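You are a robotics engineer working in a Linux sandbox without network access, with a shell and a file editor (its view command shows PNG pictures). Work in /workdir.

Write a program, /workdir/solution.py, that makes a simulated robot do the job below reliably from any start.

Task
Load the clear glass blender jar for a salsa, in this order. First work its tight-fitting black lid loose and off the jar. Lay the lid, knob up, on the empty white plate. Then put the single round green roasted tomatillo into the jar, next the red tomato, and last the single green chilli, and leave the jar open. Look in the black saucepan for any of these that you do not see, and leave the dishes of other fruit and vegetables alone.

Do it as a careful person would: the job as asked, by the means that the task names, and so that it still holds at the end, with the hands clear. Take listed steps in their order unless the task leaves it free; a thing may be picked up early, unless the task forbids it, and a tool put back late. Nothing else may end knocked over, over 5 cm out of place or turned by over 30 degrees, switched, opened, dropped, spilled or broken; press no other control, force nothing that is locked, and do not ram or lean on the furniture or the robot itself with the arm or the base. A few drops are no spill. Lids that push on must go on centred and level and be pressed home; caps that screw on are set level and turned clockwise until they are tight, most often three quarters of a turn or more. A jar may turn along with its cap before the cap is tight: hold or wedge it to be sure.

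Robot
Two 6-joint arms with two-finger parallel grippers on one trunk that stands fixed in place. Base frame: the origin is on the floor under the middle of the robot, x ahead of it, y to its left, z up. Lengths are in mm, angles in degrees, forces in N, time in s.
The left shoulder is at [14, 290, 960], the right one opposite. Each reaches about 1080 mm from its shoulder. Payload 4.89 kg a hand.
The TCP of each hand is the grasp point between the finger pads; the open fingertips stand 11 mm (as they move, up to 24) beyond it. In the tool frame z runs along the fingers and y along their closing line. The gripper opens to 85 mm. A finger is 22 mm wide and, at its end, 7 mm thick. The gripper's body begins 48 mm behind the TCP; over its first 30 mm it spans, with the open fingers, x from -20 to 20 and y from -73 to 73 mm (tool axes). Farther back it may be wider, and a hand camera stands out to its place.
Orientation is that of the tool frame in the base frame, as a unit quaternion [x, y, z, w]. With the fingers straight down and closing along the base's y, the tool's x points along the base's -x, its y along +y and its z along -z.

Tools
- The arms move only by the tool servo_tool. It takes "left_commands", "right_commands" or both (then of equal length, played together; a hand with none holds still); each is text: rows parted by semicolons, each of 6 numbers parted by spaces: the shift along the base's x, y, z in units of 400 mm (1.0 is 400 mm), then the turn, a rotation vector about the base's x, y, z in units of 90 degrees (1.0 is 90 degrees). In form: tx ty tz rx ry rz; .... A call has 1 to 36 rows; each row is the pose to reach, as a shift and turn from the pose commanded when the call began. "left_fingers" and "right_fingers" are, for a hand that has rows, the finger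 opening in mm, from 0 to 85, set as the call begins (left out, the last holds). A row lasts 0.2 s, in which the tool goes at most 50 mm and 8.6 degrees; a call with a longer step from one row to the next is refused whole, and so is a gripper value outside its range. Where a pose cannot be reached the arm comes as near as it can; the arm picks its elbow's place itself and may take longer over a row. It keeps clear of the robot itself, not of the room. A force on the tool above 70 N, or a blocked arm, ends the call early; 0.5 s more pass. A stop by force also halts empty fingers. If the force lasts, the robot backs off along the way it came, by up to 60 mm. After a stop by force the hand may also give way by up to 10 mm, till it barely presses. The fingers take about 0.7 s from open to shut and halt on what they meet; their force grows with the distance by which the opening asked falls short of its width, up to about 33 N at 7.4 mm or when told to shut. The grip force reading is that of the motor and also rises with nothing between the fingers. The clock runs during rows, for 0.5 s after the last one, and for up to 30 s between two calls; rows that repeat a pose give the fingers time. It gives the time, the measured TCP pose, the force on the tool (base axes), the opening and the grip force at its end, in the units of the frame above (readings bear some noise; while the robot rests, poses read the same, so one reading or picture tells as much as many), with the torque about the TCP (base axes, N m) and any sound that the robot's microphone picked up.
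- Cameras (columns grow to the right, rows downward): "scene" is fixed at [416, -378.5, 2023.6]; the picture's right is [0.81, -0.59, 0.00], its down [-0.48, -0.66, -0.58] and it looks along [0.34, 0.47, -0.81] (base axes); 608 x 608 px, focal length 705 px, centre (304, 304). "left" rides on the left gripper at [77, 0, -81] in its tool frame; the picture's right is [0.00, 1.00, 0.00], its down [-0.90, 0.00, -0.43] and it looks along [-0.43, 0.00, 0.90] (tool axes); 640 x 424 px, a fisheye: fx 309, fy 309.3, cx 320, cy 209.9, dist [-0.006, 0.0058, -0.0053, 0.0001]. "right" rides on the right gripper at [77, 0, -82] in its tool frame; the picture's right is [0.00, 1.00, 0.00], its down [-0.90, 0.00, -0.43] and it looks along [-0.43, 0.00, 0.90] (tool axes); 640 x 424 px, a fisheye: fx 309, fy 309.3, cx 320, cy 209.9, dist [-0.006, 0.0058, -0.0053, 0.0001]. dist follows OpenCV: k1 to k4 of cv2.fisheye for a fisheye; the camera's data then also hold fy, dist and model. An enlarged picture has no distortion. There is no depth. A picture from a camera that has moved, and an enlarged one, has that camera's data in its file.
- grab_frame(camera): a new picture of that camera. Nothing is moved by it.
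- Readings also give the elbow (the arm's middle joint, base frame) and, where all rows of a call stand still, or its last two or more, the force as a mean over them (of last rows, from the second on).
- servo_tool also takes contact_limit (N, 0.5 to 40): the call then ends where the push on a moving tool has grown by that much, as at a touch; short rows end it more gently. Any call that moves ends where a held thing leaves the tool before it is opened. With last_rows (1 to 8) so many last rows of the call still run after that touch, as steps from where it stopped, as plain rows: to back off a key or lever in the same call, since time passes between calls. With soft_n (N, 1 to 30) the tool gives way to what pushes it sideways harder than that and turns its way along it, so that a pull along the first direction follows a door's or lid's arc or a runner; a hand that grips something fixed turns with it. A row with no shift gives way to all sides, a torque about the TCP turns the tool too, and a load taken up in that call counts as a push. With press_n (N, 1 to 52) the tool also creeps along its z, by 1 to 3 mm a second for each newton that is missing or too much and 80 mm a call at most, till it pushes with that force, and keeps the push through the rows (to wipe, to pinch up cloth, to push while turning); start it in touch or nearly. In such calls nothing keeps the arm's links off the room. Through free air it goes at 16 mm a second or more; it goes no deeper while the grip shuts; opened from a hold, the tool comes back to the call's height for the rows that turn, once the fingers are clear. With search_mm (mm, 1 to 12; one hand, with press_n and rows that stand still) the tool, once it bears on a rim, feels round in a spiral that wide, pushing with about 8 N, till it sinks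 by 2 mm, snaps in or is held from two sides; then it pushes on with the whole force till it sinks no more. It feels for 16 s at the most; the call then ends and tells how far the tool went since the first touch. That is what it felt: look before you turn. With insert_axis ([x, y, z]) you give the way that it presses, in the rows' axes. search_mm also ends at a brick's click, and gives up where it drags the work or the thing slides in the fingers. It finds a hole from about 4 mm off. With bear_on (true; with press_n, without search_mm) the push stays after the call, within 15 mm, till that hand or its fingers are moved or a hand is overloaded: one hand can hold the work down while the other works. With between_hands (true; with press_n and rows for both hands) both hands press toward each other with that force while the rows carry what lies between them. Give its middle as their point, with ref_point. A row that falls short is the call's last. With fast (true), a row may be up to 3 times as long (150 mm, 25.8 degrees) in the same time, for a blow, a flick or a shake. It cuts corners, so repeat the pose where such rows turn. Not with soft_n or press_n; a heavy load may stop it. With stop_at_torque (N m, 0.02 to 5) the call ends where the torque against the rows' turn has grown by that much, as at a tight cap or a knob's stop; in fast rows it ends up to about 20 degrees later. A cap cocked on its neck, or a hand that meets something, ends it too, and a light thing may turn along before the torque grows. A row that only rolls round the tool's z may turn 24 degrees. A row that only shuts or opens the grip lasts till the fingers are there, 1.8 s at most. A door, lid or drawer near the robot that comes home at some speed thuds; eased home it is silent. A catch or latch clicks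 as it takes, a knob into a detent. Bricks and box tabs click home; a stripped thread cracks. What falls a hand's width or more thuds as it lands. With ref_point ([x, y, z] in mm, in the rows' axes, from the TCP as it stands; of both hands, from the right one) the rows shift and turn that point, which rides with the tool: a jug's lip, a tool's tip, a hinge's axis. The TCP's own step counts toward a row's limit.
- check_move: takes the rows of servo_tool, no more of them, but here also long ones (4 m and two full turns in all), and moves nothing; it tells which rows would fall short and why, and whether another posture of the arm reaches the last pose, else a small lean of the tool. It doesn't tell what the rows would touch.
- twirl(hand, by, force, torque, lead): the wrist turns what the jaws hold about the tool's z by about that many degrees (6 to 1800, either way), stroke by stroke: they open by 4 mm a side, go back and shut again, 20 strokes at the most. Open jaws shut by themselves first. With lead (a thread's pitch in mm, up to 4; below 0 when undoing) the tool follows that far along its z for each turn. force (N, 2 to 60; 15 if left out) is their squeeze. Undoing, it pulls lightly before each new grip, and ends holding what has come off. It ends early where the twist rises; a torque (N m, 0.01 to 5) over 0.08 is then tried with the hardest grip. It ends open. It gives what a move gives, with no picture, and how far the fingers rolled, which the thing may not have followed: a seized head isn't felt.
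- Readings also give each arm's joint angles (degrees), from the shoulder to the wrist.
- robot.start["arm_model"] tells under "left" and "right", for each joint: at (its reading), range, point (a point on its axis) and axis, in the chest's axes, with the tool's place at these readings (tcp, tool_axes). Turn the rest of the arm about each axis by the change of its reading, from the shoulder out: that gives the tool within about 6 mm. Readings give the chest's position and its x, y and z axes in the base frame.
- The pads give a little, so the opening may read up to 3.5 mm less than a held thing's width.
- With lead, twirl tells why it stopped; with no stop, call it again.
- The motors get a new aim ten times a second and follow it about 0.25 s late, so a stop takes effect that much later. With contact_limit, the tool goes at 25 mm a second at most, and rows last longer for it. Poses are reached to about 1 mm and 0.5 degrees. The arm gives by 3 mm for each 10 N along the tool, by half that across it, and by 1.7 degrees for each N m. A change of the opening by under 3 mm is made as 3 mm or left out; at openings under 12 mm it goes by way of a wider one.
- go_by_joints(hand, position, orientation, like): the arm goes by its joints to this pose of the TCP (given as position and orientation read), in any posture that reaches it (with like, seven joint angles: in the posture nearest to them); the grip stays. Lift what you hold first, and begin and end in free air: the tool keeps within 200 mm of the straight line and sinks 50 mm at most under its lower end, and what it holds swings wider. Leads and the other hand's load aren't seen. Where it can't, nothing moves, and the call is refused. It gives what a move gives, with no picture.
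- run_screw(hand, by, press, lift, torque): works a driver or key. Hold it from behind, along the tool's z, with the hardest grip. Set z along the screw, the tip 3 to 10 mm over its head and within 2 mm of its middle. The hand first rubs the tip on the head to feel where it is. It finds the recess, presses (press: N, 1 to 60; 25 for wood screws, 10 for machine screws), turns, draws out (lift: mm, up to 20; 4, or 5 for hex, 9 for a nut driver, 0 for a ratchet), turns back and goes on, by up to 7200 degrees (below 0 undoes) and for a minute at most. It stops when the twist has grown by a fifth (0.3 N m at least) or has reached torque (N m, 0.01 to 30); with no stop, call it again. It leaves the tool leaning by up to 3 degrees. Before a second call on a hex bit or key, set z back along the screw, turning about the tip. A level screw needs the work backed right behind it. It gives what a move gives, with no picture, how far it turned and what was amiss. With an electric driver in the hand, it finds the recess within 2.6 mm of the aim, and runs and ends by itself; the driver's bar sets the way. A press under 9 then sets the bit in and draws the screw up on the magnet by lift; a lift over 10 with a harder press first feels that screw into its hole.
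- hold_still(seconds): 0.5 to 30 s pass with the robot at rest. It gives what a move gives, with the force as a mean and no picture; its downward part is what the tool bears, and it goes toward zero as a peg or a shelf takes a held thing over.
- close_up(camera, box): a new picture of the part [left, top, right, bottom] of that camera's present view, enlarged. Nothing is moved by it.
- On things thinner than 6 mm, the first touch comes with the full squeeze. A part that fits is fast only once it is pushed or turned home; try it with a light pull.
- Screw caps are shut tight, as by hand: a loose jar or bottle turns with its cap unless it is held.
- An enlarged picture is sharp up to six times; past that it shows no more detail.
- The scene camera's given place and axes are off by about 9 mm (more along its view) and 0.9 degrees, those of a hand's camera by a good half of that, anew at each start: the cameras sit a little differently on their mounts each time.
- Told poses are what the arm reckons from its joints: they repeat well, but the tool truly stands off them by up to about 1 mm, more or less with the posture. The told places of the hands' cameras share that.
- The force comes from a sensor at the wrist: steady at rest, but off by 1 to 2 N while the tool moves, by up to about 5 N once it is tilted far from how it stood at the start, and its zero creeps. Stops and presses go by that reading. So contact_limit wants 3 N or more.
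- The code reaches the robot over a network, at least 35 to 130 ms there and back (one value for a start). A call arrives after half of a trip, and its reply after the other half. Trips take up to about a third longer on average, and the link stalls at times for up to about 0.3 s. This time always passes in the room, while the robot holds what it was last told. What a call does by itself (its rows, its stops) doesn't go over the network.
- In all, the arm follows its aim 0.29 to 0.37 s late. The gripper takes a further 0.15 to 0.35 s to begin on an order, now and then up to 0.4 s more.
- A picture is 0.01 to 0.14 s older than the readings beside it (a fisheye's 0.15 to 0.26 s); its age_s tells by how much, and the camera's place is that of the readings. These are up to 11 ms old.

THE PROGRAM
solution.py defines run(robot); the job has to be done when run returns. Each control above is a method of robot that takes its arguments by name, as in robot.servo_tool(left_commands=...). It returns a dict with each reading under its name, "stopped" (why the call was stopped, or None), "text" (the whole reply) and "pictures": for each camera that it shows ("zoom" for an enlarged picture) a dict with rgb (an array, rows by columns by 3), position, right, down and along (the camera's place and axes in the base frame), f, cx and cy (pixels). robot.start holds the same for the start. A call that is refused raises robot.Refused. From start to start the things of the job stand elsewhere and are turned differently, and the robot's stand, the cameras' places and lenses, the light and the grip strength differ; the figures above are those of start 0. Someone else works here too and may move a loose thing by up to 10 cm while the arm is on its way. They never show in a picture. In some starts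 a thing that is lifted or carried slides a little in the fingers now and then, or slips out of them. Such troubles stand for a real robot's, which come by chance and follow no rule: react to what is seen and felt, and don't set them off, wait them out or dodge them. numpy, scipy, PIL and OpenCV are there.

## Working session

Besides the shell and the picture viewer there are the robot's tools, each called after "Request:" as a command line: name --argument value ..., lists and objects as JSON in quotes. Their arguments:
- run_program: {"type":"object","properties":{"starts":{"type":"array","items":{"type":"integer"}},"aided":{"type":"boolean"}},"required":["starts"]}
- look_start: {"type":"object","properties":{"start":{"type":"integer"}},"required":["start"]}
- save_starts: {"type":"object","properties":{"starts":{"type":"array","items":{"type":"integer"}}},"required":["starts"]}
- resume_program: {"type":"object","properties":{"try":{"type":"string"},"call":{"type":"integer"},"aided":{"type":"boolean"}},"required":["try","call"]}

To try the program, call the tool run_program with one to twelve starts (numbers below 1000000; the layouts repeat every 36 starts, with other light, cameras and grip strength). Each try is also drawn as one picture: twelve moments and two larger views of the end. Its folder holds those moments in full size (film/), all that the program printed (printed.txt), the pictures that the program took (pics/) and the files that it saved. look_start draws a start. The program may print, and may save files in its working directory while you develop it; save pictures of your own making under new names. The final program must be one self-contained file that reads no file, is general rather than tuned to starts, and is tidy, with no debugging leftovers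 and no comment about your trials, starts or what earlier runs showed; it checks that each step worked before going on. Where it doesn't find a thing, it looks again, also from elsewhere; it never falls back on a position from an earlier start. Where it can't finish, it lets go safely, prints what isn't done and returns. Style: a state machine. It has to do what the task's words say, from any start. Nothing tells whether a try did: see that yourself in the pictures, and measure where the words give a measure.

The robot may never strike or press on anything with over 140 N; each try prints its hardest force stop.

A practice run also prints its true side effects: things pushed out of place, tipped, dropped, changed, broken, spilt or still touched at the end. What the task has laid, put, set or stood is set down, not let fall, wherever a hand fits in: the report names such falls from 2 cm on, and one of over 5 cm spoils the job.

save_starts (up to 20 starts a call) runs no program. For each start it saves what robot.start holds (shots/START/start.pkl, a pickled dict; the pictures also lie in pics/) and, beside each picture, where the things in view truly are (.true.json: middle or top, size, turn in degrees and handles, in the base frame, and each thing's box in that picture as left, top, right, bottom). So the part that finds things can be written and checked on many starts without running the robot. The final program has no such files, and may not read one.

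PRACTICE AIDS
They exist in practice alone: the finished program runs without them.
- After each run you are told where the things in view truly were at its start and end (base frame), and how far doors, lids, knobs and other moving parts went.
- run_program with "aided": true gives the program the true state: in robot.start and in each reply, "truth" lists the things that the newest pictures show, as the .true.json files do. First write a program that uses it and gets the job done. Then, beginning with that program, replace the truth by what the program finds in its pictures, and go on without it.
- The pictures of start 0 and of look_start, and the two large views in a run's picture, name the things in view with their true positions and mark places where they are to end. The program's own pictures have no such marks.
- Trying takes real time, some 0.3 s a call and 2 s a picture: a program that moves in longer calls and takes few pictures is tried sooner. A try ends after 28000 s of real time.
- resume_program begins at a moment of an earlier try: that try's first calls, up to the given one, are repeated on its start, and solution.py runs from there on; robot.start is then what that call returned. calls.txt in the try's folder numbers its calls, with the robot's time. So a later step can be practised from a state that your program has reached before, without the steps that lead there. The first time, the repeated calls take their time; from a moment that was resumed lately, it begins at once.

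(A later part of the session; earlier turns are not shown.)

```bash
cd /workdir && cat src/e_see.py
```

```text
# ---------------------------------------------------------------- pictures

# A tone weighs the logarithms of red, green and blue, so that a clear step across an edge comes to about 1.
LIGHT = np.array([1.0, 1.0, 1.0])
COOL = np.array([-12.0, 0.0, 12.0])
BLURS = (0.8, 1.5, 3.0, 6.0)


@dataclass
class Edge:
    """Part of the outline of a thing, for each of many guesses of its place."""
    points: np.ndarray
    outward: np.ndarray     # unit vectors across the edge and across the line of sight
    weight: np.ndarray
    tones: tuple            # the inside exceeds the outside in at least one of them


class View:
    """A picture from a hand's camera."""

    def __init__(self, picture, mount_error):
        self.rgb = picture["rgb"].astype(np.float32)
        self.logs = [np.log(cv2.GaussianBlur(self.rgb, (0, 0), blur) + 12.0) for blur in BLURS]
        self.focal = np.array([picture["f"], picture["fy"]])
        self.centre = np.array([picture["cx"], picture["cy"]])
        self.dist = np.r_[picture["dist"][::-1], 1.0]
        self.axes = np.array([picture["right"], picture["down"], picture["along"]], float)
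        self.place = picture["position"] + mount_error @ self.axes
        height, width = self.rgb.shape[:2]
        rows, columns = np.mgrid[:height, :width]
        self.offsets = (np.stack([columns, rows], -1) - self.centre) / self.focal
        self.clear = (norm(self.offsets) < 1.02).astype(np.float32)

    def project(self, points):
        local = (points - self.place) @ self.axes.T
        aside = np.maximum(np.hypot(local[..., 0], local[..., 1]), 1e-6)
        angle = np.arctan2(aside, local[..., 2])
        angle *= np.polyval(self.dist, np.minimum(angle, 1.3) ** 2)
        return self.centre + self.focal * local[..., :2] * (angle / aside)[..., None]

    def cover(self, middles, radii):
        """A picture that is 1 where these spheres are."""
        offsets = self.offsets[2::4, 2::4]
        angle = norm(offsets)[..., None]
        rays = np.concatenate([offsets * np.sinc(angle / np.pi), np.cos(angle)], -1) @ self.axes
        to = middles - self.place
        apart = norm(to) > radii + 20.0
        covered = (rays @ to[apart].T > np.sqrt(dot(to, to)[apart] - radii[apart] ** 2)).any(-1)
        return cv2.resize(covered.astype(np.float32), self.clear.shape[::-1])

    def hide(self, middles, radii):
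        self.clear *= 1.0 - self.cover(middles, radii)

    @staticmethod
    def sample(image, pixels):
        flat = pixels.reshape(-1, 2).astype(np.float32)
        values = cv2.remap(image, np.resize(flat, (len(flat) // 4096 + 1, 4096, 2)), None, cv2.INTER_LINEAR)
        return values.reshape(-1, *image.shape[2:])[:len(flat)].reshape(pixels.shape[:-1] + image.shape[2:])

    def sees(self, points):
        return self.sample(self.clear, self.project(points)) > 0.99

    def colour(self, points):
        """Logarithms of red, green and blue where the points are."""
        return self.sample(self.logs[1], self.project(points))

    def steps(self, edge, slack):
        """How clear the step is at each point of an edge, if that lies within `slack` of it; and the points' weights."""
        pixel = norm(edge.points - self.place)[..., None] / self.focal[0]
        reach = np.maximum(slack, 1.2 * pixel)
        logs = self.logs[np.searchsorted(BLURS[1:], 0.8 * np.median(reach / pixel))]
        inside, outside = (self.project(edge.points + side * reach * edge.outward) for side in (-1.0, 1.0))
        seen = np.minimum(self.sample(self.clear, inside), self.sample(self.clear, outside)) > 0.99
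        step = (self.sample(logs, inside) - self.sample(logs, outside)) @ np.transpose(edge.tones)
        return np.tanh(step.max(-1)), seen * edge.weight


# ---------------------------------------------------------------- fitting outlines to pictures

def across(view, points, tangent, outward):
    normal = unit(np.cross(tangent, points - view.place))
    return normal * np.sign(dot(normal, outward))[..., None]


def ring_edge(view, middles, radius, weight, tones, count=48, face=0):
    """A level circle. With face 1 (-1), only where it bounds the outline of a cylinder whose top (bottom) it is."""
    outward = heading(np.arange(count) * 360.0 / count)
    points = middles[:, None] + radius * outward
    sight = view.place - points
    used = (dot(sight, outward) > 0.0) != (face * sight[..., 2] > 0.0) if face else np.ones(points.shape[:2])
    return Edge(points, across(view, points, np.cross(UP, outward), outward), used * weight / count, tones)


def side_edges(view, starts, ends, radii, weight, tones, count=10):
    """The two sides of a round bar or cone."""
    axis, length = unit(ends - starts)[:, None], norm(ends - starts)[:, None]
    to_camera = (view.place - starts)[:, None]
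    along = dot(to_camera, axis)
    radial = to_camera - along[..., None] * axis
    cos = (radii[0] + (radii[1] - radii[0]) * along / length) / np.maximum(norm(radial), 1e-6)
    side, share = grid([-1, 1], (np.arange(count) + 0.5) / count)
    sin = side * np.sqrt(np.maximum(1.0 - cos ** 2, 0.0))
    outward = cos[..., None] * unit(radial) + sin[..., None] * np.cross(axis, unit(radial))
    rise = length[..., None] * axis + (radii[1] - radii[0]) * outward
    points = starts[:, None] + radii[0] * outward + share[:, None] * rise
    return Edge(points, across(view, points, rise, outward), (np.abs(sin) > 0.2) * weight / (2 * count), tones)


def oval_edge(view, middles, yaws, size, weight, tones, count=28):
    """The outline of an ellipsoid that lies level."""
    sight = unit(middles - view.place)
    right = unit(np.cross(view.axes[1], sight))
    circle = heading(np.arange(count) * 360.0 / count)[:, :2] @ np.stack([right, np.cross(sight, right)], 1)
    half = yawed(yaws) * np.asarray(size) / 2
    stretched = circle @ half
    points = middles[:, None] + unit(stretched) @ np.swapaxes(half, 1, 2)
    return Edge(points, circle, norm(np.roll(points, 1, 1) - points) * weight / (np.pi * np.mean(size)), tones)


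def match(views, outline, guesses, slack):
    """How well the outline at each guess matches the views: near 1 if it is wholly seen and all its edges are clear."""
    scores = []
    for first in range(0, len(guesses), 1000):
        total, seen = 0.0, 0.2
        for view in views:
            for edge in outline(view, guesses[first:first + 1000]):
                steps, weights = view.steps(edge, slack)
                total, seen = total + dot(steps, weights), seen + weights.sum(-1)
        scores.append(total / seen)
    return np.concatenate(scores)


def fit(views, outline, guesses, spacing, slack, keep=6):
    """The best match (its parameters and score), refined from the best of the guesses, which lie `spacing` apart."""
    spacing = np.asarray(spacing, float)
    if not len(guesses):
        return None, 0.0
    scores, picks = match(views, outline, guesses, slack), []
    for _ in range(keep):
        picks.append(guesses[np.argmax(scores)])
        scores[(np.abs(guesses - picks[-1]) <= 2.5 * spacing + 1e-6).all(-1)] = -np.inf
    picks = np.array(picks)
    nudges = np.stack(grid(*([-2, -1, 0, 1, 2] if step else [0] for step in spacing)), -1) * spacing
    for shrink in (0.5, 0.25, 0.12, 0.06):
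        guesses = picks[:, None] + shrink * nudges
        scores = match(views, outline, guesses.reshape(-1, len(spacing)), max(shrink, 0.25) * slack)
        scores = scores.reshape(len(picks), -1)
        order = np.argsort(-scores.max(-1))[:max(len(picks) // 2, 1)]
        picks = guesses[order, scores[order].argmax(-1)]
    return picks[0], scores.max()


def places(low, high, z, step):
    """Guesses all over a level rectangle."""
    return np.stack(grid(np.arange(low[0], high[0], step), np.arange(low[1], high[1], step), [z]), -1)


def places_about(point, reach, step):
    return places(point - reach, point + reach + 1.0, point[2], step)


# ---------------------------------------------------------------- the things' outlines

# Edges of an open finger in the tool frame: start, end, the way from their dark side to their light one, point count.
PAD_EDGES = (((-10.2, 42.1, 8.0), (-10.2, 42.1, -26.9), (0, -1, 0), 12),
             ((-10.2, 42.1, 8.0), (10.2, 42.1, 8.0), (0, 0, 1), 10),
             ((10.2, 44.6, 8.0), (10.2, 44.6, -26.9), (0, 1, 0), 12),
             ((10.2, 49.8, 0.0), (10.2, 49.8, -26.9), (0, -1, 0), 8),
             ((10.2, 42.1, 8.0), (10.2, 49.8, 8.0), (0, 0, 1), 5),
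             ((10.2, 44.6, -26.9), (10.2, 49.8, -26.9), (0, 0, 1), 5))


def pad_outline(view, mount_errors):
    """The hand's own open fingers, as its camera would see them if it sat so far off its told place."""
    points, tangents, outward = [], [], []
    for mirror in ((1, 1, 1), (1, -1, 1)):
        for *edge, count in PAD_EDGES:
            start, end, lighter = np.array(edge) * mirror
            points += list(np.linspace(start, end, 2 * count + 1)[1::2] - CAMERA_PLACE)
            tangents += [end - start] * count
            outward += [lighter] * count
    points, tangents, outward = (np.array(a) @ CAMERA_AXES.T @ view.axes for a in (points, tangents, outward))
    points = view.place + points - mount_errors[:, None] @ view.axes
    return [Edge(points, across(view, points, tangents, outward), np.full(len(tangents), 1 / len(tangents)), (-LIGHT,))]


def lid_outline(view, knobs):
    dark, white = (-LIGHT, COOL), (LIGHT,)
    return [ring_edge(view, knobs - 19.3 * UP, LID_R - 3.0, 0.7, dark, face=1),
            ring_edge(view, knobs - 29.5 * UP, LID_R - 0.7, 0.7, dark, face=-1),
            ring_edge(view, knobs + 4.0 * UP, KNOB_R - 0.4, 0.3, white, 20, 1),
            ring_edge(view, knobs - 4.0 * UP, KNOB_R - 0.4, 0.3, white, 20, -1)]


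def body_outline(view, feet):
    return [side_edges(view, feet + 70.0 * UP, feet + 222.0 * UP, (56.5, 70.5), 0.5, (COOL,), 16),
            side_edges(view, feet + 3.0 * UP, feet + 30.0 * UP, (48.0, 48.0), 0.15, (-LIGHT, COOL), 4),
            ring_edge(view, feet + 2.0 * UP, COLLAR_R - 1.0, 0.4, (-LIGHT, COOL), 32, -1)]


def open_jar_outline(view, feet):
    rim = feet + (RIM_Z + 1.0 - COUNTER_Z) * UP
    return body_outline(view, feet) + [ring_edge(view, rim, RIM_R - 0.5, 0.6, (COOL,), 64, 1),
                                       ring_edge(view, rim, RIM_R - 4.5, 0.3, (-COOL,), 48, -1)]


def shut_jar_outline(view, feet):
    return body_outline(view, feet) + lid_outline(view, feet + (KNOB_Z - COUNTER_Z) * UP)


def handle_outline(view, guesses):
    """For guesses of the jar's foot and the handle's bearing."""
    corners = [guesses[:, :3] + out * heading(guesses[:, 3]) + (z - COUNTER_Z) * UP for out, z in HANDLE_CORNERS]
    return [side_edges(view, a, b, (8.0, 8.0), weight, (COOL, 2.0 * LIGHT), count)
            for a, b, weight, count in zip(corners, corners[1:], (0.2, 0.6, 0.2), (4, 12, 4))]


def plate_outline(view, middles):
    return [ring_edge(view, middles + 18.5 * UP, PLATE_R, 1.0, (COOL, 2.0 * LIGHT))]


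def pan_outline(view, middles):
    return [ring_edge(view, middles + (PAN_Z - PAN_FLOOR_Z) * UP, PAN_R - 1.0, 1.0, (COOL, 2 * LIGHT, -2 * LIGHT), 64)]


def border_edge(view, starts, run, outward, tones, count=30):
    points = starts[:, None] + np.linspace(0.0, 1.0, count)[:, None] * run
    return Edge(points, across(view, points, run, outward), np.full(count, 1.0 / count), tones)


def worktop_outline(view, corners):
    """For guesses of the corner where the counter's front meets the stove."""
    ahead, left = np.eye(3)[:2]
    return [border_edge(view, corners + 60.0 * left, 600.0 * left, -ahead, (LIGHT,)),
            border_edge(view, corners + (90.0, -38.0, 20.0), 450.0 * ahead, left, (-LIGHT,)),
            border_edge(view, corners + (50.0, -60.0, 20.0), -400.0 * left, -ahead, (-LIGHT,))]


# ---------------------------------------------------------------- finding the things

MOVED = 120.0  # how far from its last known place a thing is looked for in a single near view


def search_area(world, near, z, step):
    if near is not None:
        return places_about(at_height(near, z), MOVED, step)
    return places(world.corner + (20.0, -520.0, 0.0), world.corner + (560.0, 1020.0, 0.0), z, step)


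def good(found, least):
    return found[0] if found[1] >= least else None


def find_again(find, views, world, before):
    """Look for a thing about its last known place, and then everywhere."""
    place = None if before is None else find(views, world, before)
    return find(views, world) if place is None else place


def find_mount_error(views):
    guesses = np.stack(grid(*[np.arange(-13.5, 14.0, 1.5)] * 3), -1)
    return good(fit(views, pad_outline, guesses, (1.5, 1.5, 1.5), 1.2), 0.15)


def find_corner(views):
    guesses = places((COUNTER_X, -500.0), (900.0, 300.0), COUNTER_Z, 12.0)
    return good(fit(views, worktop_outline, guesses, (12.0, 12.0, 0.0), 12.0), 0.4)


def find_pan(views, world, near=None):
    guesses = search_area(world, near, PAN_FLOOR_Z, 6.0)
    return good(fit(views, pan_outline, guesses[guesses[:, 1] < world.corner[1] - 60.0], (6.0, 6.0, 0.0), 6.0), 0.42)


def find_plate(views, world, near=None):
    guesses = search_area(world, near, COUNTER_Z, 10.0)
    guesses = guesses[guesses[:, 1] > world.corner[1] + 50.0]
    return good(fit(views, plate_outline, guesses, (10.0, 10.0, 0.0), 10.0), 0.4)


def find_jar(views, world, near=None):
    guesses = search_area(world, near, COUNTER_Z, 7.0)
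    outline = shut_jar_outline if world.lid_is_on else open_jar_outline
    return good(fit(views, outline, guesses[guesses[:, 1] > world.corner[1]], (7.0, 7.0, 0.0), 7.0), 0.2)


def find_knob(views, world, near=None):
    """The lid's knob, on the jar or lying knob up anywhere on the worktop."""
    guesses = search_area(world, near, KNOB_Z, 7.0)
    lying = np.c_[guesses[:, :2], world.ground(guesses) + LID_HEIGHT]
    if near is None:
        guesses = np.vstack([guesses[guesses[:, 1] > world.corner[1]], lying])
    elif near[2] < RIM_Z:
        guesses = lying
    return good(fit(views, lid_outline, guesses, (7.0, 7.0, 0.0), 7.0), 0.4)


def find_handle(views, world):
    guesses = np.c_[np.tile(world.jar, (120, 1)), np.arange(-180.0, 180.0, 3.0)]
    found = good(fit(views, handle_outline, guesses, (0.0, 0.0, 0.0, 3.0), 6.0), 0.25)
    return None if found is None else wrap(found[3])


def has_colour(kind, logs):
    """Whether these colours could be the ingredient's."""
    red, yellow = logs[..., 0] - logs[..., 1], logs[..., 1] - logs[..., 2]
    return (kind.reds[0] < red) & (red < kind.reds[1]) & (kind.yellows[0] < yellow) & (yellow < kind.yellows[1])


def colour_share(kind, view, middles):
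    """How much of the picture round each point has the ingredient's colour."""
    ball = np.stack(grid(*[[-0.17 * kind.width, 0.17 * kind.width]] * 3), -1)
    points = middles[:, None] + np.vstack([ball, 0.3 * kind.width * np.eye(3), -0.3 * kind.width * np.eye(3)])
    return (view.sees(points) & has_colour(kind, view.colour(points))).mean(-1)


def is_masked(view, world, spots):
    """Whether clutter or the jar's contents are seen in the place of these spots."""
    sight = spots + np.linspace(0.0, 0.6, 25)[:, None, None] * (view.place - spots)
    gaps = [post_distance(sight, middle, radius - 12.0, top) for middle, radius, top in world.clutter]
    gaps.append(post_distance(sight, world.jar, COLLAR_R - 4.0, COLLAR_Z if world.lid_is_on else CONTENTS_Z))
    return np.min(gaps, (0, 1)) < 0.0


def find_item(kind, views, world, near=None):
    """An ingredient that lies outside the jar."""
    spots = search_area(world, near, 0.0, 5.0)
    spots[:, 2] = world.ground(spots) + kind.height / 2
    for other in world.without(kind).items.values():
        spots = spots[other.distance(spots) > 0.4 * kind.width]
    yaws, size = np.arange(0.0, 180.0, 20.0 if kind.is_long else 180.0), (kind.length, kind.width, kind.height)

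    def outline(view, guesses):
        return [oval_edge(view, guesses[:, :3], guesses[:, 3], size, 1.0, (np.array(kind.tone),))]

    best = None, 0.0
    for view in views:
        likely = spots[has_colour(kind, view.colour(spots))]
        likely = likely[colour_share(kind, view, likely) > 0.55]
        likely = likely[~is_masked(view, world, likely)]
        guesses = np.c_[np.repeat(likely, len(yaws), 0), np.tile(yaws, len(likely))]
        found, score = fit([view], outline, guesses, (5.0, 5.0, 0.0, 20.0 * kind.is_long), 7.0)
        if score > best[1] and colour_share(kind, view, found[None, :3])[0] > 0.45:
            best = found, score
    found = good(best, 0.4)
    return None if found is None else Item(kind, found[:3], found[3])


def is_in_jar(kind, view, world):
    """For a view down through the jar's mouth."""
    spots = np.vstack([places_about(at_height(world.jar, z), 42.0, 4.0) for z in (COLLAR_Z + 20.0, CONTENTS_Z - 15.0)])
    spots = spots[norm(spots[:, :2] - world.jar[:2]) < 42.0]
    return colour_share(kind, view, spots).max() > 0.55


def stands_out(view, counter):
    """A picture that is 1 where something else than the bare counter (these points) is shown."""
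    change = view.logs[1] - np.median(view.colour(counter[view.sees(counter)]), 0)
    light = change.mean(-1)
    mask = (norm(change - light[..., None]) > 0.15) | (light < -0.75) | (np.hypot(*np.gradient(light)) > 0.04)
    mask = cv2.morphologyEx(mask.astype(np.uint8), cv2.MORPH_CLOSE, np.ones((7, 7)))
    _, patches, sizes, _ = cv2.connectedComponentsWithStats(1 - mask)
    return np.maximum(mask, sizes[patches, cv2.CC_STAT_AREA] < 1500).astype(np.float32)


def find_clutter(views, world, step=5.0):
    """The other things on the counter: upright cylinders that fill the places which no view shows to be empty."""
    xs, ys = np.arange(20.0, 600.0, step), np.arange(20.0, 900.0, step)
    feet = world.corner + np.stack(grid(xs, ys, [0.0]), -1)
    points = feet + np.array([8.0, 22.0, 40.0, 65.0, 95.0])[:, None, None] * UP
    filled, witnesses = np.ones(points.shape[:2], bool), 0
    for view in views:
        seen = view.sees(points) & (view.sample(view.cover(*jar_spheres(world.jar)), view.project(points)) < 0.5)
        if seen.any():
            filled &= ~seen | (view.sample(stands_out(view, feet), view.project(points)) > 0.5)
            witnesses = witnesses + seen
    filled = ((filled & (witnesses >= 2)).mean(0) > 0.7).reshape(len(xs), len(ys))
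    radii = step * cv2.distanceTransform(filled.astype(np.uint8), cv2.DIST_L2, 5).ravel().clip(0.0, 12.0)
    posts = []
    while radii.max() > 22.0:
        middle, radius = feet[np.argmax(radii)], radii.max()
        posts.append((middle, radius, CLUTTER_Z))
        radii[norm(feet - middle) < radius] = 0.0
    return posts
```

```bash
cd /workdir && cat src/f_drive.py; sed -n 1,260p src/g_job.py
```

```text
# ---------------------------------------------------------------- moving the robot

class Trouble(Exception):
    """A step did not work."""


class Driver:
    """The robot's controls, in absolute poses, and its newest readings."""
    MAX_ROWS = 36

    def __init__(self, robot):
        self.robot = robot
        self.readings = dict(robot.start)
        self.asked = {hand: OPEN for hand in HANDS}

    def pose(self, hand):
        frame = Rotation.from_quat(self.readings[hand + "_orientation"]).as_matrix()
        return np.array(self.readings[hand + "_position"], float), frame

    def joints(self, hand):
        return np.array(self.readings[hand + "_joint angles"], float)[[0, 1, 3, 4, 5, 6]]

    def opening(self, hand):
        return self.readings[hand + "_opening"]

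    def grip_force(self, hand):
        return self.readings[hand + "_grip_force"]

    def picture(self, hand):
        return self.robot.grab_frame(camera=hand)["pictures"][hand]

    def weigh(self, hand):
        """The downward force on the hand at rest."""
        self.readings.update(self.robot.hold_still(seconds=0.5))
        return -self.readings.get(hand + "_mean force", self.readings[hand + "_wrist_force"])[2]

    def servo(self, hand, rows, fingers=None, **options):
        """One call of servo_tool. Tells whether it was stopped."""
        options[hand + "_commands"] = ";".join(" ".join(f"{v:.5f}" for v in row) for row in rows)
        if fingers is not None:
            options[hand + "_fingers"] = self.asked[hand] = float(np.clip(fingers, 0.0, OPEN))
        try:
            self.readings.update(self.robot.servo_tool(**options))
        except self.robot.Refused as refusal:
            raise Trouble(f"a move was refused: {refusal}") from refusal
        return bool(self.readings["stopped"])

    def fingers(self, hand, opening):
        for _ in range(2):
            if not self.servo(hand, np.zeros((1, 6)), opening):
                break

    def follow(self, hand, positions, frames, step=42.0, turn=7.0, fingers=None, **options):
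        """Go along closely spaced poses, at most `step` and `turn` a row. Tells whether the end was reached."""
        joints = np.nan_to_num(joints_for(hand, positions, frames))
        rows = np.max([norm(np.diff(positions, axis=0)) / step, turn_between(frames[1:], frames[:-1]) / turn,
                       np.abs(wrap(np.diff(joints, axis=0))).max(-1).clip(0.0, 4.0) / 9.0], 0)
        progress = np.r_[0.0, np.cumsum(rows)]
        marks = np.r_[np.arange(progress[-1] - 0.45, 0.0, -1.0)[::-1], progress[-1], progress[-1]]
        picks = list(np.searchsorted(progress, marks).clip(0, len(progress) - 1))
        while picks:
            position, frame = self.pose(hand)
            turned = np.maximum.accumulate(turn_between(frames[picks], frame))
            count = int(np.clip((turned < 160.0).sum(), 1, self.MAX_ROWS - 2))
            part, picks = picks[:count], picks[count:]
            part += part[-1:] * (2 if picks else 0)
            turns = Rotation.from_matrix(frames[part] @ frame.T).as_rotvec(degrees=True)
            stopped = self.servo(hand, np.c_[(positions[part] - position) / 400.0, turns / 90.0], fingers, **options)
            fingers = None
            position, frame = self.pose(hand)
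            if stopped or norm(position - positions[part[-1]]) > 7.0 or turn_between(frame, frames[part[-1]]) > 3.0:
                return False
        return True

    def line(self, hand, position, frame=None, **options):
        start, start_frame = self.pose(hand)
        turn = Rotation.from_matrix((start_frame if frame is None else frame) @ start_frame.T).as_rotvec()
        share = np.linspace(0.0, 1.0, 200)[:, None]
        return self.follow(hand, start + share * (position - start),
                           Rotation.from_rotvec(share * turn).as_matrix() @ start_frame, **options)

    def arc(self, hand, axis, angle, **options):
        start, frame = self.pose(hand)
        turns = yawed(np.linspace(0.0, angle, 400))
        return self.follow(hand, axis + turns @ (start - axis), turns @ frame, **options)

    def travel(self, hand, way, **options):
        """Go through joint angles."""
        joints = np.vstack([np.linspace(a, b, 400) for a, b in zip(way, way[1:])])
        positions, frames, _ = arm_shape(hand, joints)
        return self.follow(hand, positions, frames, **options)


# ---------------------------------------------------------------- the job

class State(Enum):
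    CALIBRATE = "calibrate the cameras"
    SURVEY = "look round"
    CHOOSE = "choose the next step"
    SLIDE_JAR = "slide the shut jar"
    TURN_JAR = "turn the jar's handle to the right hand"
    PULL_LID = "pull the lid off"
    TAKE_LID = "take the loose lid"
    LAY_LID = "lay the lid on the plate"
    PICK = "pick an ingredient up"
    DELIVER = "put it into the jar"
    PEEK = "look into the jar"
    SET_DOWN = "set it down within reach"
    TURN_BACK = "turn the jar back"
    CHECK = "check the result"
    RECOVER = "recover"
    GIVE_UP = "give up"
    DONE = "done"


@dataclass
class Held:
    """What a hand carries; its middle and spheres are in the tool frame."""
    hand: str
    kind: Kind  # None for the lid
    middle: np.ndarray
    spheres: np.ndarray
    frame: np.ndarray  # the tool's frame when it was picked up
    width: float


# Poses as (position, yaw, pitch).
REST = {"left": ((500, 470, 1340), 0, 70), "right": ((500, -450, 1340), 0, 70)}
LOOKOUTS = ({"left": ((760, 520, 1330), -35, 68), "right": ((700, -330, 1330), 35, 66)},
            {"left": ((605, 330, 1370), -5, 66), "right": ((670, -190, 1370), 10, 68)})
PLATE_LOOKOUT = ((620, -20, 1370), 60, 72)
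WAY_MARGIN = 32.0
GOOD_SCORE = -4.0
MOST_TROUBLES = 12
MOST_STEPS = 110


class Job:
    def __init__(self, robot):
        self.driver = Driver(robot)
        self.mount_errors = {}      # how far each hand's camera sits off its told place
        self.world = World()
        self.held = None
        self.loaded = []            # the ingredients that are in the jar
        self.released = None        # the ingredient that was let go in the jar's mouth, till it is seen again
        self.turned = 0.0           # how far the robot has turned the jar
        self.slid = None            # how far it has slid the jar, while that stands aside
        self.blocked = None         # an ingredient that the jar stands in the way of
        self.way_is_checked = False
        self.way_out = {hand: None for hand in HANDS}  # where a hand that is among things backs out to
        self.troubles = Counter()

    # ------------------------------------------------------------ the state machine

    def run(self):
        steps = {State.CALIBRATE: self.calibrate, State.SURVEY: self.survey, State.CHOOSE: self.choose,
                 State.SLIDE_JAR: self.slide_jar, State.TURN_JAR: self.turn_jar, State.PULL_LID: self.pull_lid,
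                 State.TAKE_LID: self.take_lid, State.LAY_LID: self.lay_lid, State.TURN_BACK: self.turn_back,
                 State.PICK: self.pick, State.DELIVER: self.deliver, State.PEEK: self.peek,
                 State.SET_DOWN: self.set_down, State.CHECK: self.check, State.RECOVER: self.recover,
                 State.GIVE_UP: self.give_up}
        state, count = State.CALIBRATE, 0
        while state is not State.DONE:
            count += 1
            if count > MOST_STEPS or sum(self.troubles.values()) > MOST_TROUBLES:
                state = State.GIVE_UP
            try:
                state = steps[state]()
            except Trouble as trouble:
                print(f"Could not {state.value}: {trouble}.")
                self.troubles[state] += 1
                state = State.RECOVER
        print("Not done: " + "; ".join(self.undone()) + "." if self.undone() else "The jar is loaded and open.")

    def undone(self):
        lid = [] if self.world.lid_is_laid else ["the lid is not on the plate"]
        jar = ["the jar is not turned back"] if abs(self.turned) > 25.0 else []
        return lid + [f"the {kind.name} is not in the jar" for kind in self.remaining()] + jar

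    def remaining(self):
        return [kind for kind in RECIPE if kind not in self.loaded]

    def choose(self):
        world = self.world
        if self.held is not None:
            if self.held.kind is None:
                return State.LAY_LID
            return State.SET_DOWN if world.lid_is_on else State.DELIVER
        if world.lid_is_on:
            if not self.way_is_checked:
                self.way_is_checked = True
                self.blocked = next((k for k in world.items if self.pick_score(k, world.jar) < GOOD_SCORE), None)
            if (self.blocked is None) != (self.slid is None):
                return State.SLIDE_JAR
            if self.blocked is not None:
                return State.PICK
            return State.TURN_JAR if self.turn_needed() else State.PULL_LID
        if not world.lid_is_laid:
            return State.TAKE_LID
        if abs(self.turned) > 10.0 and self.troubles[State.TURN_BACK] < (2 if self.remaining() else 4):
            return State.TURN_BACK
        return State.PICK if self.remaining() else State.CHECK

    # ------------------------------------------------------------ looking

    def bodies(self):
        return {hand: body_spheres(hand, self.driver.joints(hand), self.driver.opening(hand), self.load(hand))
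                for hand in HANDS}

    def look(self, *hands):
        views = [View(self.driver.picture(hand), self.mount_errors[hand]) for hand in hands]
        for view in views:
            for middles, radii in self.bodies().values():
                view.hide(middles, radii + 4.0)
        return views

    def calibrate(self):
        """Find how each camera sits on its hand, from where it shows the open fingers."""
        views = {hand: [] for hand in HANDS}
        for lookout in LOOKOUTS[::-1]:
            for hand in HANDS:
                self.go_to(hand, *lookout[hand])
                views[hand].append(View(self.driver.picture(hand), np.zeros(3)))
        errors = {hand: find_mount_error(views[hand]) for hand in HANDS}
        if any(error is None for error in errors.values()):
            raise Trouble("the fingers are not in sight")
        self.mount_errors = errors
        return State.SURVEY

    def free_hands(self):
        return [hand for hand in HANDS if self.load(hand) is None]

    def survey(self):
        """Find everything, from further places as long as something is missing."""
        world, views = self.world, []
        for lookout in LOOKOUTS:
            for hand in self.free_hands():
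                self.go_to(hand, *lookout[hand])
            views += self.look(*self.free_hands())
        missing = self.take_stock(views)
        for aim in self.hiding_places():
            if missing:
                views += self.look_from(lambda space, now: plan_search(space, aim, now))
                missing = self.take_stock(views)
        if self.released is not None and missing == [self.released.name]:
            self.loaded.append(self.released)
        elif missing:
            raise Trouble("did not find the " + ", the ".join(missing))
        self.released = None
        return State.CHOOSE

    def hiding_places(self):
        """The inside of the saucepan and the counter round the jar."""
        world = self.world
        if world.jar is None:
            return []
        return ([] if world.pan is None else [world.pan]) + list(world.jar + 110.0 * heading(np.array([50.0, -50.0])))

    def look_from(self, plan):
        """Look with the free hand that can best take the planned pose; gives the view in a list, if there is one."""
        reaches = (plan(Space(self.world, hand, OPEN), self.driver.joints(hand)) for hand in self.free_hands())
        reaches = [reach for reach in reaches if reach is not None]
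        if not reaches:
            return []
        hand = max(reaches, key=lambda reach: reach.score).hand
        self.rest(OTHER[hand])
        reach = plan(self.space(hand, OPEN), self.driver.joints(hand))
        if reach is None:
            return []
        self.go(hand, reach.position, reach.frame, OPEN)
        return self.look(hand)

    def take_stock(self, views):
        """Bring the world up to date from views of the whole place; gives the names of what is missing."""
        world = self.world
        if world.corner is None:
            world.corner = find_corner(views)
        if world.corner is None:
            return ["counter"]
        found = {}
        for name, find in (("pan", find_pan), ("plate", find_plate), ("knob", find_knob), ("jar", find_jar)):
            if name == "jar" and world.lid_is_on:
                found[name] = at_height(world.knob, COUNTER_Z)
            elif name != "knob" or self.held is None or self.held.kind is not None:
                found[name] = find_again(find, views, world, getattr(world, name))
            if found.get(name) is not None:
                setattr(world, name, found[name])
        missing = [name for name, place in found.items() if place is None]
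        if "jar" in missing:
            return missing
        world.handle = find_handle(views, world)
        if world.handle is None and world.lid_is_on:
            missing.append("handle")
        if not world.clutter:
            world.clutter = find_clutter(views, world)
        world.items = {}
        for kind in self.remaining()[::-1]:
            if self.held is None or self.held.kind != kind:
                item = find_item(kind, views, world)
                if item is None:
                    missing.append(kind.name)
                else:
                    world.items[kind] = item
        return missing

    def measure_knob(self, hand):
        """Measure the knob from near by; gives how far it is from where it was thought to be."""
        world = self.world
        knob = find_knob(self.look(hand), world, world.knob)
        if knob is None:
            raise Trouble("the knob is not in sight")
        shift, world.knob = knob - world.knob, knob
        if world.lid_is_on:
            world.jar = at_height(knob, COUNTER_Z)
        return shift

    def measure_jar(self, hand):
        world, views = self.world, self.look(hand)
        jar = find_jar(views, world, world.jar)
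        if jar is None:
            raise Trouble("the jar is not in sight")
        shift, world.jar = jar - world.jar, jar
        return shift

    def measure_handle(self, hand):
        world, views = self.world, self.look(hand)
        before = world.jar + HANDLE_R * heading(world.handle)
        jar = find_jar(views, world, world.jar)
        if jar is None:
            raise Trouble("the jar is not in sight")
        if norm(jar - world.jar) > 12.0:
            world.jar, world.knob = jar, at_height(jar, KNOB_Z)
        handle = find_handle(views, world)
        if handle is None:
            raise Trouble("the handle is not in sight")
        world.handle = handle
        return world.jar + HANDLE_R * heading(world.handle) - before

    def measure_item(self, hand, kind):
        """Gives None if the plan no longer holds although the ingredient may be in its place."""
        world, before = self.world, self.world.items[kind]
        views, has_changed = self.look(hand), False
        if norm(before.middle[:2] - world.pan[:2]) < PAN_R:
            pan = find_pan(views, world, world.pan)
            if pan is not None:
                has_changed, world.pan = norm(pan - world.pan) > 5.0, pan
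        item = find_item(kind, views, world, before.middle)
        if item is None:
            raise Trouble(f"the {kind.name} is not in sight")
        world.items[kind] = item
        has_changed |= kind.is_long and abs(wrap(2.0 * (item.yaw - before.yaw))) > 24.0
        return None if has_changed else item.middle - before.middle
```

```bash
cd /workdir && sed -n 261,900p src/g_job.py
```

```text
    # ------------------------------------------------------------ moving

    def load(self, hand):
        return self.held.spheres if self.held is not None and self.held.hand == hand else None

    def space(self, hand, opening=None, world=None):
        opening = self.driver.opening(hand) if opening is None else opening
        return Space(world or self.world, hand, opening, self.bodies()[OTHER[hand]], self.load(hand))

    def go(self, hand, position, frame, fingers=None):
        """Go to a pose in free air by a way that is clear of everything."""
        self.back_out(hand)
        goal = joints_for(hand, position, frame)
        if not np.isfinite(goal).all():
            raise Trouble(f"the {hand} arm is too short")
        for _ in range(3):
            if np.abs(goal - self.driver.joints(hand)).max() < 0.3:
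                if fingers is not None and abs(fingers - self.driver.asked[hand]) > 1.0:
                    self.driver.fingers(hand, fingers)
                return
            way = self.way_to(hand, goal, max(self.driver.opening(hand), fingers or 0.0))
            arrived = self.driver.travel(hand, way, fingers=fingers)
            self.check_hold(hand)
            if arrived:
                return
        raise Trouble(f"the {hand} hand did not arrive")

    def way_to(self, hand, goal, opening):
        """A way that, if it can, also keeps off wherever the jar might have been moved to. Loads stay over the top."""
        start, space, least_x = self.driver.joints(hand), self.space(hand, opening), None
        if self.load(hand) is not None:
            least_x = min(self.world.corner[0] + 60.0, arm_shape(hand, np.array([start, goal]))[0][:, 0].min() - 25.0)
        choices = [[(space, WAY_MARGIN, 0.12)], [(space, WAY_MARGIN / 2, 0.12)]]
        if self.world.jar is not None:
            zone = World(clutter=[(self.world.jar, RIM_R + MOVED, RIM_Z)])
            choices.insert(0, choices[0] + [(replace(space, world=zone, other=None), 0.0, 0.4)])
        for rules in choices:
            way = find_way(start, goal, rules, least_x)
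            if way is not None:
                return way
        raise Trouble(f"there is no clear way for the {hand} hand")

    def go_to(self, hand, position, yaw, pitch):
        fingers = OPEN if self.load(hand) is None else None
        self.go(hand, np.array(position, float), tool_frames(yaw, pitch, 0.0), fingers)

    def rest(self, hand):
        self.go_to(hand, *REST[hand])

    def back_out(self, hand):
        """Leave the narrow place that the hand is in by the way it came."""
        goal, self.way_out[hand] = self.way_out[hand], None
        if goal is not None:
            for _ in range(2):
                if self.driver.line(hand, goal, step=30.0):
                    break
            self.check_hold(hand)

    def check_hold(self, hand):
        if self.load(hand) is None:
            return
        opening, force = self.driver.opening(hand), self.driver.grip_force(hand)
        if force < 1.5 or opening < self.held.width - 12.0:
            self.held = None
            raise Trouble("the load has left the fingers")

    def come_near(self, hand, plan, measure, opening=None):
        """Go to the start of a reach and measure its aim from there, anew till the aim is where it was expected."""
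        for _ in range(5):
            reach = plan()
            if reach is None:
                raise Trouble(f"the {hand} hand cannot reach it")
            self.go(hand, reach.before, reach.frame, opening)
            shift = measure(hand)
            if shift is not None and norm(shift) < 7.0:
                return replace(reach, position=reach.position + shift)
        raise Trouble("its place is not steady")

    def enter(self, reach):
        """Go the last, straight way slowly, and no further than to a touch."""
        hand = reach.hand
        self.way_out[hand] = reach.before
        if norm(self.driver.pose(hand)[0] - reach.before) > 2.0:
            self.driver.line(hand, reach.position + 0.85 * reach.way_out, reach.frame)
        for _ in range(2):
            self.driver.line(hand, reach.position, reach.frame, contact_limit=6.0)
            self.check_hold(hand)
            if norm(self.driver.pose(hand)[0] - reach.position) < 4.0:
                return
        raise Trouble(f"the {hand} hand met something")

    def lower(self, reach):
        """Lower the load till it is borne, near the height of the reach, and let go of it."""
        hand = reach.hand
        self.driver.line(hand, reach.position + 18.0 * UP, reach.frame, step=25.0)
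        self.check_hold(hand)
        for _ in range(2):
            self.driver.line(hand, reach.position - 6.0 * UP, step=3.0, contact_limit=3.5)
            if self.driver.pose(hand)[0][2] < reach.position[2] + 7.0:
                break
        held, self.held = self.held, None
        position, frame = self.driver.pose(hand)
        self.driver.fingers(hand, held.width + (30.0 if held.kind is None else RELEASE_GAP))
        self.way_out[hand] = position + reach.way_out
        return position + frame @ held.middle

    def take(self, hand, kind, middle, spheres):
        position, frame = self.driver.pose(hand)
        spheres = np.c_[(spheres[:, :3] - position) @ frame, spheres[:, 3]]
        self.held = Held(hand, kind, (middle - position) @ frame, spheres, frame, self.driver.opening(hand))

    def grip(self, hand, least, most, what):
        """Shut the fingers on something hard and check its width."""
        self.driver.fingers(hand, 0.0)
        if not least < self.driver.opening(hand) < most:
            raise Trouble(f"the fingers missed {what}")

    def squeeze(self, hand, kind):
        """Shut the fingers on an ingredient in small steps, till they hold it without bruising it."""
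        opening = kind.width + 6.3
        while opening > 0.65 * kind.width:
            self.driver.fingers(hand, opening)
            if self.driver.grip_force(hand) > 5.0:
                return
            opening -= 3.0
        raise Trouble(f"the fingers missed the {kind.name}")

    # ------------------------------------------------------------ the shut jar

    def pick_score(self, kind, jar):
        """How well an ingredient could be picked up with the jar at this place."""
        world = replace(self.world, jar=jar, knob=at_height(jar, KNOB_Z))
        reaches = [plan_pick(Space(world, hand, OPEN), world.items[kind]) for hand in HANDS]
        return max((reach.score for reach in reaches if reach), default=-np.inf)

    def knob_space(self, hand):
        return self.space(hand, OPEN).allowing(lid=10.0)

    def shift_that_frees(self, kind):
        """The least slide of the jar after which the ingredient can be picked up well, or None."""
        world = self.world
        for length in (70.0, 100.0, 130.0):
            scores = {}
            for angle in range(0, 360, 45):
                jar = world.jar + length * heading(angle)
                way = np.linspace(world.jar, jar, 5)[:, None] + np.array([15.0, 120.0, 220.0])[:, None] * UP
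                room = world.gap(way, "counter", "jar", "handle", "lid", "knob") - (COLLAR_R, HANDLE_R + 5, HANDLE_R + 5)
                if jar[0] >= min(world.corner[0] + COLLAR_R + 10.0, world.jar[0]) and room.min() > 10.0:
                    scores[angle] = self.pick_score(kind, jar)
            if scores and max(scores.values()) >= GOOD_SCORE + 4.0:
                return length * heading(max(scores, key=scores.get))
        return None

    def slide_jar(self):
        """Slide the jar out of the way of an ingredient, or back to its place."""
        world, hand = self.world, "left"
        shift = self.shift_that_frees(self.blocked) if self.slid is None else -self.slid
        if shift is None:
            self.blocked = None
            return State.CHOOSE

        def plan():
            grips = knob_grips(world.knob)
            here = grips.scores(*grips.rate(self.knob_space(hand)))
            free = self.knob_space(hand).allowing(jar=TOUCH, handle=TOUCH, lid=TOUCH, knob=TOUCH)
            there = grips.scores(*grips.rate(free, (shift / 2, shift)))
            return grips.best(hand, np.minimum(here, there), self.driver.joints(hand))

        self.rest(OTHER[hand])
        reach = self.come_near(hand, plan, self.measure_knob, OPEN)
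        self.enter(reach)
        self.grip(hand, 30.0, 48.0, "the knob")
        start = self.driver.pose(hand)[0]
        self.driver.line(hand, start + 6.0 * UP, step=3.0)
        self.driver.line(hand, start + 6.0 * UP + shift, step=9.0)
        self.driver.line(hand, at_height(self.driver.pose(hand)[0], start[2]), step=3.0)
        self.driver.fingers(hand, OPEN)
        self.way_out[hand] = self.driver.pose(hand)[0] + reach.way_out
        self.back_out(hand)
        before, world.knob = world.knob, world.knob + shift
        self.measure_knob(hand)
        slid = world.knob - before + (0.0 if self.slid is None else self.slid)
        self.slid = slid if norm(slid) > 12.0 else None
        return State.CHOOSE

    def turn_needed(self):
        """The least turn of the jar after which the right hand can hold its handle well."""
        world, grips = self.world, handle_grips(self.world.jar)
        scores = grips.scores(*grips.rate(Space(world, "right", 55.0, allow={"handle": TOUCH}))).max(0)
        turns = wrap(ROUND - world.handle)
        if scores[np.argmin(np.abs(turns))] >= min(scores.max() - 4.0, 6.0):
            return 0.0
        good = np.min([np.roll(scores, k) for k in (-2, 0, 2)], 0)
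        turns = turns[good >= min(good.max() - 2.0, 9.0)]
        for turn in sorted(np.r_[turns, turns - 360.0 * np.sign(turns)], key=abs):
            bar = world.jar + HANDLE_R * heading(world.handle + np.linspace(0.0, turn, 40))
            sweep = bar[:, None] + (np.array(HANDLE_CORNERS)[1:3, 1:] - COUNTER_Z) * UP
            room = world.gap(sweep, "counter", "stove", "jar", "handle", "lid", "knob").min(-1)
            if room.min() >= min(HANDLE_HALF + 8.0, room[0] - 1.0):
                return turn
        raise Trouble("the handle cannot be brought within reach")

    def stroke(self, hand, space, grips, wanted, measure, opening, widths, what):
        """Grip the jar, turn it about its own axis toward the wanted angle and let go."""
        world, angles = self.world, []

        def plan():
            found = plan_stroke(space(), grips(), wanted, self.driver.joints(hand))
            angles.append(found and found[1])
            return found and found[0]

        self.rest(OTHER[hand])
        reach = self.come_near(hand, plan, measure, opening)
        self.enter(reach)
        self.grip(hand, *widths, what)
        self.driver.arc(hand, world.jar, angles[-1], turn=5.0)
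        position, frame = self.driver.pose(hand)
        turn = angles[-1] + wrap(bearing((frame @ reach.frame.T)[:, 0]) - angles[-1])
        self.driver.fingers(hand, opening)
        self.turned += turn
        world.handle = None if world.handle is None else wrap(world.handle + turn)
        self.way_out[hand] = position + yawed(turn) @ reach.way_out
        self.back_out(hand)

    def turn_jar(self):
        hand = "left"
        self.stroke(hand, lambda: self.knob_space(hand), lambda: knob_grips(self.world.knob), self.turn_needed(),
                    self.measure_knob, OPEN, (30.0, 48.0), "the knob")
        self.measure_knob(hand)
        return State.CHOOSE

    def turn_back(self):
        def stroke_score(hand):
            found = plan_stroke(Space(self.world, hand, 36.0), rim_grips(self.world.jar), -self.turned)
            return found[0].score if found else -np.inf

        hand = max(HANDS, key=stroke_score)
        self.stroke(hand, lambda: self.space(hand, 36.0), lambda: rim_grips(self.world.jar), -self.turned,
                    self.measure_jar, 36.0, (1.5, 16.0), "the jar's wall")
        self.measure_jar(hand)
        return State.CHOOSE

    # ------------------------------------------------------------ the lid

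    def plan_knob(self, hand):
        """A grip on the knob with which the lid can also be lifted and laid on the plate."""
        world, grips = self.world, knob_grips(self.world.knob)
        here = grips.scores(*grips.rate(self.knob_space(hand)))
        lifted = grips.scores(*grips.rate(self.knob_space(hand), (55.0 * UP,)))
        laid = knob_grips(at_height(world.plate, PLATE_WELL_Z + LID_HEIGHT))
        there = laid.scores(*laid.rate(Space(replace(world, knob=None), hand, OPEN, allow={"plate": 8.0})))
        scores = np.minimum(np.minimum(here, lifted + 6.0), there.max(1, keepdims=True) + 4.0)
        return grips.best(hand, scores, self.driver.joints(hand))

    def plan_handle(self, hand):
        world = self.world
        grips = handle_grips(world.jar)
        turn = yawed(world.handle)
        positions = world.jar + (grips.positions[:, 0] - world.jar) @ turn.T
        return best_reach(self.space(hand, 55.0), positions, turn @ grips.frames[:, 0], grips.ways_out[:, 0] @ turn.T,
                          grips.merit[:, 0], 5.0, 14.0, self.driver.joints(hand))

    def pull_lid(self):
        """The right hand holds the jar down by its handle while the left one draws the lid out by its knob."""
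        world, driver = self.world, self.driver
        self.rest("left")
        self.enter(self.come_near("right", lambda: self.plan_handle("right"), self.measure_handle, 55.0))
        self.grip("right", 9.0, 28.0, "the handle")
        self.enter(self.come_near("left", lambda: self.plan_knob("left"), self.measure_knob, OPEN))
        empty = driver.weigh("left")
        self.grip("left", 30.0, 48.0, "the knob")
        start = driver.pose("left")[0]
        self.take("left", None, world.knob, lid_spheres(world.knob))
        for rise in (22.0, 34.0):
            driver.line("left", start + rise * UP, step=4.0)
            self.check_hold("left")
            if driver.weigh("left") - empty < 4.5:
                break
        else:
            driver.line("left", start, step=4.0)
            self.held = None
            raise Trouble("it is still fast")
        world.knob = None
        self.way_out["left"] = start + 55.0 * UP
        driver.fingers("right", 55.0)
        self.back_out("left")
        self.back_out("right")
        return State.CHOOSE

    def take_lid(self):
        world, hand = self.world, "left"
        self.rest(OTHER[hand])
        self.enter(self.come_near(hand, lambda: self.plan_knob(hand), self.measure_knob, OPEN))
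        self.grip(hand, 30.0, 48.0, "the knob")
        self.take(hand, None, world.knob, lid_spheres(world.knob))
        world.knob = None
        self.way_out[hand] = self.driver.pose(hand)[0] + 55.0 * UP
        self.back_out(hand)
        return State.CHOOSE

    def lay_lid(self):
        world, held = self.world, self.held
        hand = held.hand

        def plan():
            spot = at_height(world.plate, PLATE_WELL_Z + LID_HEIGHT)
            space = self.space(hand, 70.0).allowing(plate=TOUCH, counter=8.0)
            return plan_put(space, spot[None], np.zeros(1), held.middle, held.frame, self.driver.joints(hand))

        def measure(_):
            self.go_to(OTHER[hand], *PLATE_LOOKOUT)
            plate = find_plate(self.look(*HANDS), world, world.plate)
            if plate is None:
                raise Trouble("the plate is not in sight")
            shift, world.plate = plate - world.plate, plate
            return shift

        reach = self.come_near(hand, plan, measure)
        world.knob = self.lower(reach)
        self.way_out[hand] -= 50.0 * reach.frame[:, 2]
        self.back_out(hand)
        self.measure_knob(hand)
        return State.CHOOSE

    # ------------------------------------------------------------ the ingredients

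    def pick(self):
        world = self.world
        kind = self.blocked if world.lid_is_on else self.remaining()[0]
        if kind not in world.items:
            raise Trouble(f"the {kind.name} has not been found")

        def worth(hand):
            reach = plan_pick(Space(world, hand, OPEN), world.items[kind])
            if reach is None:
                return -np.inf
            delivers = world.lid_is_on or plan_drop(Space(world, hand, OPEN), kind, np.zeros(3)) is not None
            return reach.score + 30.0 * delivers

        hand = max(HANDS, key=worth)
        self.rest(OTHER[hand])
        reach = self.come_near(hand, lambda: plan_pick(self.space(hand), world.items[kind], self.driver.joints(hand)),
                               lambda _: self.measure_item(hand, kind), spread_for(kind))
        self.enter(reach)
        self.squeeze(hand, kind)
        item = world.items.pop(kind)
        self.take(hand, kind, item.middle, item.spheres())
        self.back_out(hand)
        return State.CHOOSE

    def deliver(self):
        world, held = self.world, self.held
        hand, kind = held.hand, held.kind

        def plan():
            return plan_drop(self.space(hand), kind, held.middle, self.driver.joints(hand))

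        if plan() is None:
            return State.SET_DOWN
        reach = self.come_near(hand, plan, self.measure_jar)
        self.enter(reach)
        self.held, self.released = None, kind
        self.driver.fingers(hand, held.width + RELEASE_GAP)
        self.back_out(hand)
        return State.PEEK

    def peek(self):
        """See whether the next ingredient of the recipe lies in the jar."""
        world, kind = self.world, self.remaining()[0]
        for _ in range(2):
            views = self.look_from(plan_peek)
            jar = find_jar(views, world, world.jar) if views else None
            if jar is None:
                break
            shift, world.jar = jar - world.jar, jar
            if norm(shift) < 25.0:
                if is_in_jar(kind, views[0], world):
                    self.loaded.append(kind)
                    self.released = None
                    return State.CHOOSE
                break
        return State.SURVEY

    def set_down(self):
        """Lay the ingredient on a free spot of the counter from which it can be brought to the jar."""
        world, held = self.world, self.held
        hand, kind = held.hand, held.kind
        x, y = grid(world.corner[0] + np.arange(60, 330, 30), world.corner[1] + np.arange(70, 700, 30))
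        spots = np.c_[x, y, np.full(len(x), COUNTER_Z + kind.height / 2)]
        later = world if self.slid is None else replace(world, jar=world.jar - self.slid, knob=None)
        room = np.minimum(*(w.gap(spots + 60.0 * UP, "counter", "stove") for w in (world, later)))
        room = np.minimum(room, world.gap(spots, "counter"))
        taker = max(HANDS, key=lambda h: -norm(later.jar - arm_base(h)))
        merit = 0.1 * np.minimum(room, 120.0) - 0.05 * np.maximum(norm(spots - arm_base(taker)) - 780.0, 0.0)
        merit -= 0.01 * norm(spots - self.driver.pose(hand)[0])
        spots, merit = spots[room > 50.0], merit[room > 50.0]
        space = self.space(hand, kind.width + RELEASE_GAP).allowing(counter=6.0)
        reach = plan_put(space, spots, merit, held.middle, held.frame, self.driver.joints(hand))
        if reach is None:
            raise Trouble("there is no free spot")
        self.go(hand, reach.before, reach.frame)
        core = (self.driver.pose(hand)[1] @ (held.spheres[-1, :3] - held.spheres[0, :3]))
        world.items[kind] = Item(kind, self.lower(reach), bearing(core))
        self.back_out(hand)
        self.blocked = None
        return State.CHOOSE

    # ------------------------------------------------------------ ending and recovering

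    def check(self):
        """With both hands clear, see that the lid still lies on the plate."""
        self.survey()
        return State.DONE if self.world.lid_is_laid else State.CHOOSE

    def let_go(self):
        for hand in self.free_hands():
            if self.way_out[hand] is not None:
                self.driver.fingers(hand, min(self.driver.opening(hand) + 25.0, OPEN))
                self.back_out(hand)

    def recover(self):
        self.let_go()
        if not self.mount_errors:
            return State.CALIBRATE
        is_lost = self.held is None and self.remaining() and self.remaining()[0] not in self.world.items
        return State.PEEK if is_lost and self.world.lid_is_laid else State.SURVEY

    def give_up(self):
        """Set down what is held, let go and draw both hands back."""
        endings = [self.set_down if self.held.kind else self.lay_lid] if self.held is not None else []
        for ending in endings + [self.let_go] + [lambda hand=hand: self.rest(hand) for hand in HANDS]:
            try:
                ending()
            except Trouble as trouble:
                print(f"While giving up: {trouble}.")
        return State.DONE


def run(robot):
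    Job(robot).run()
```

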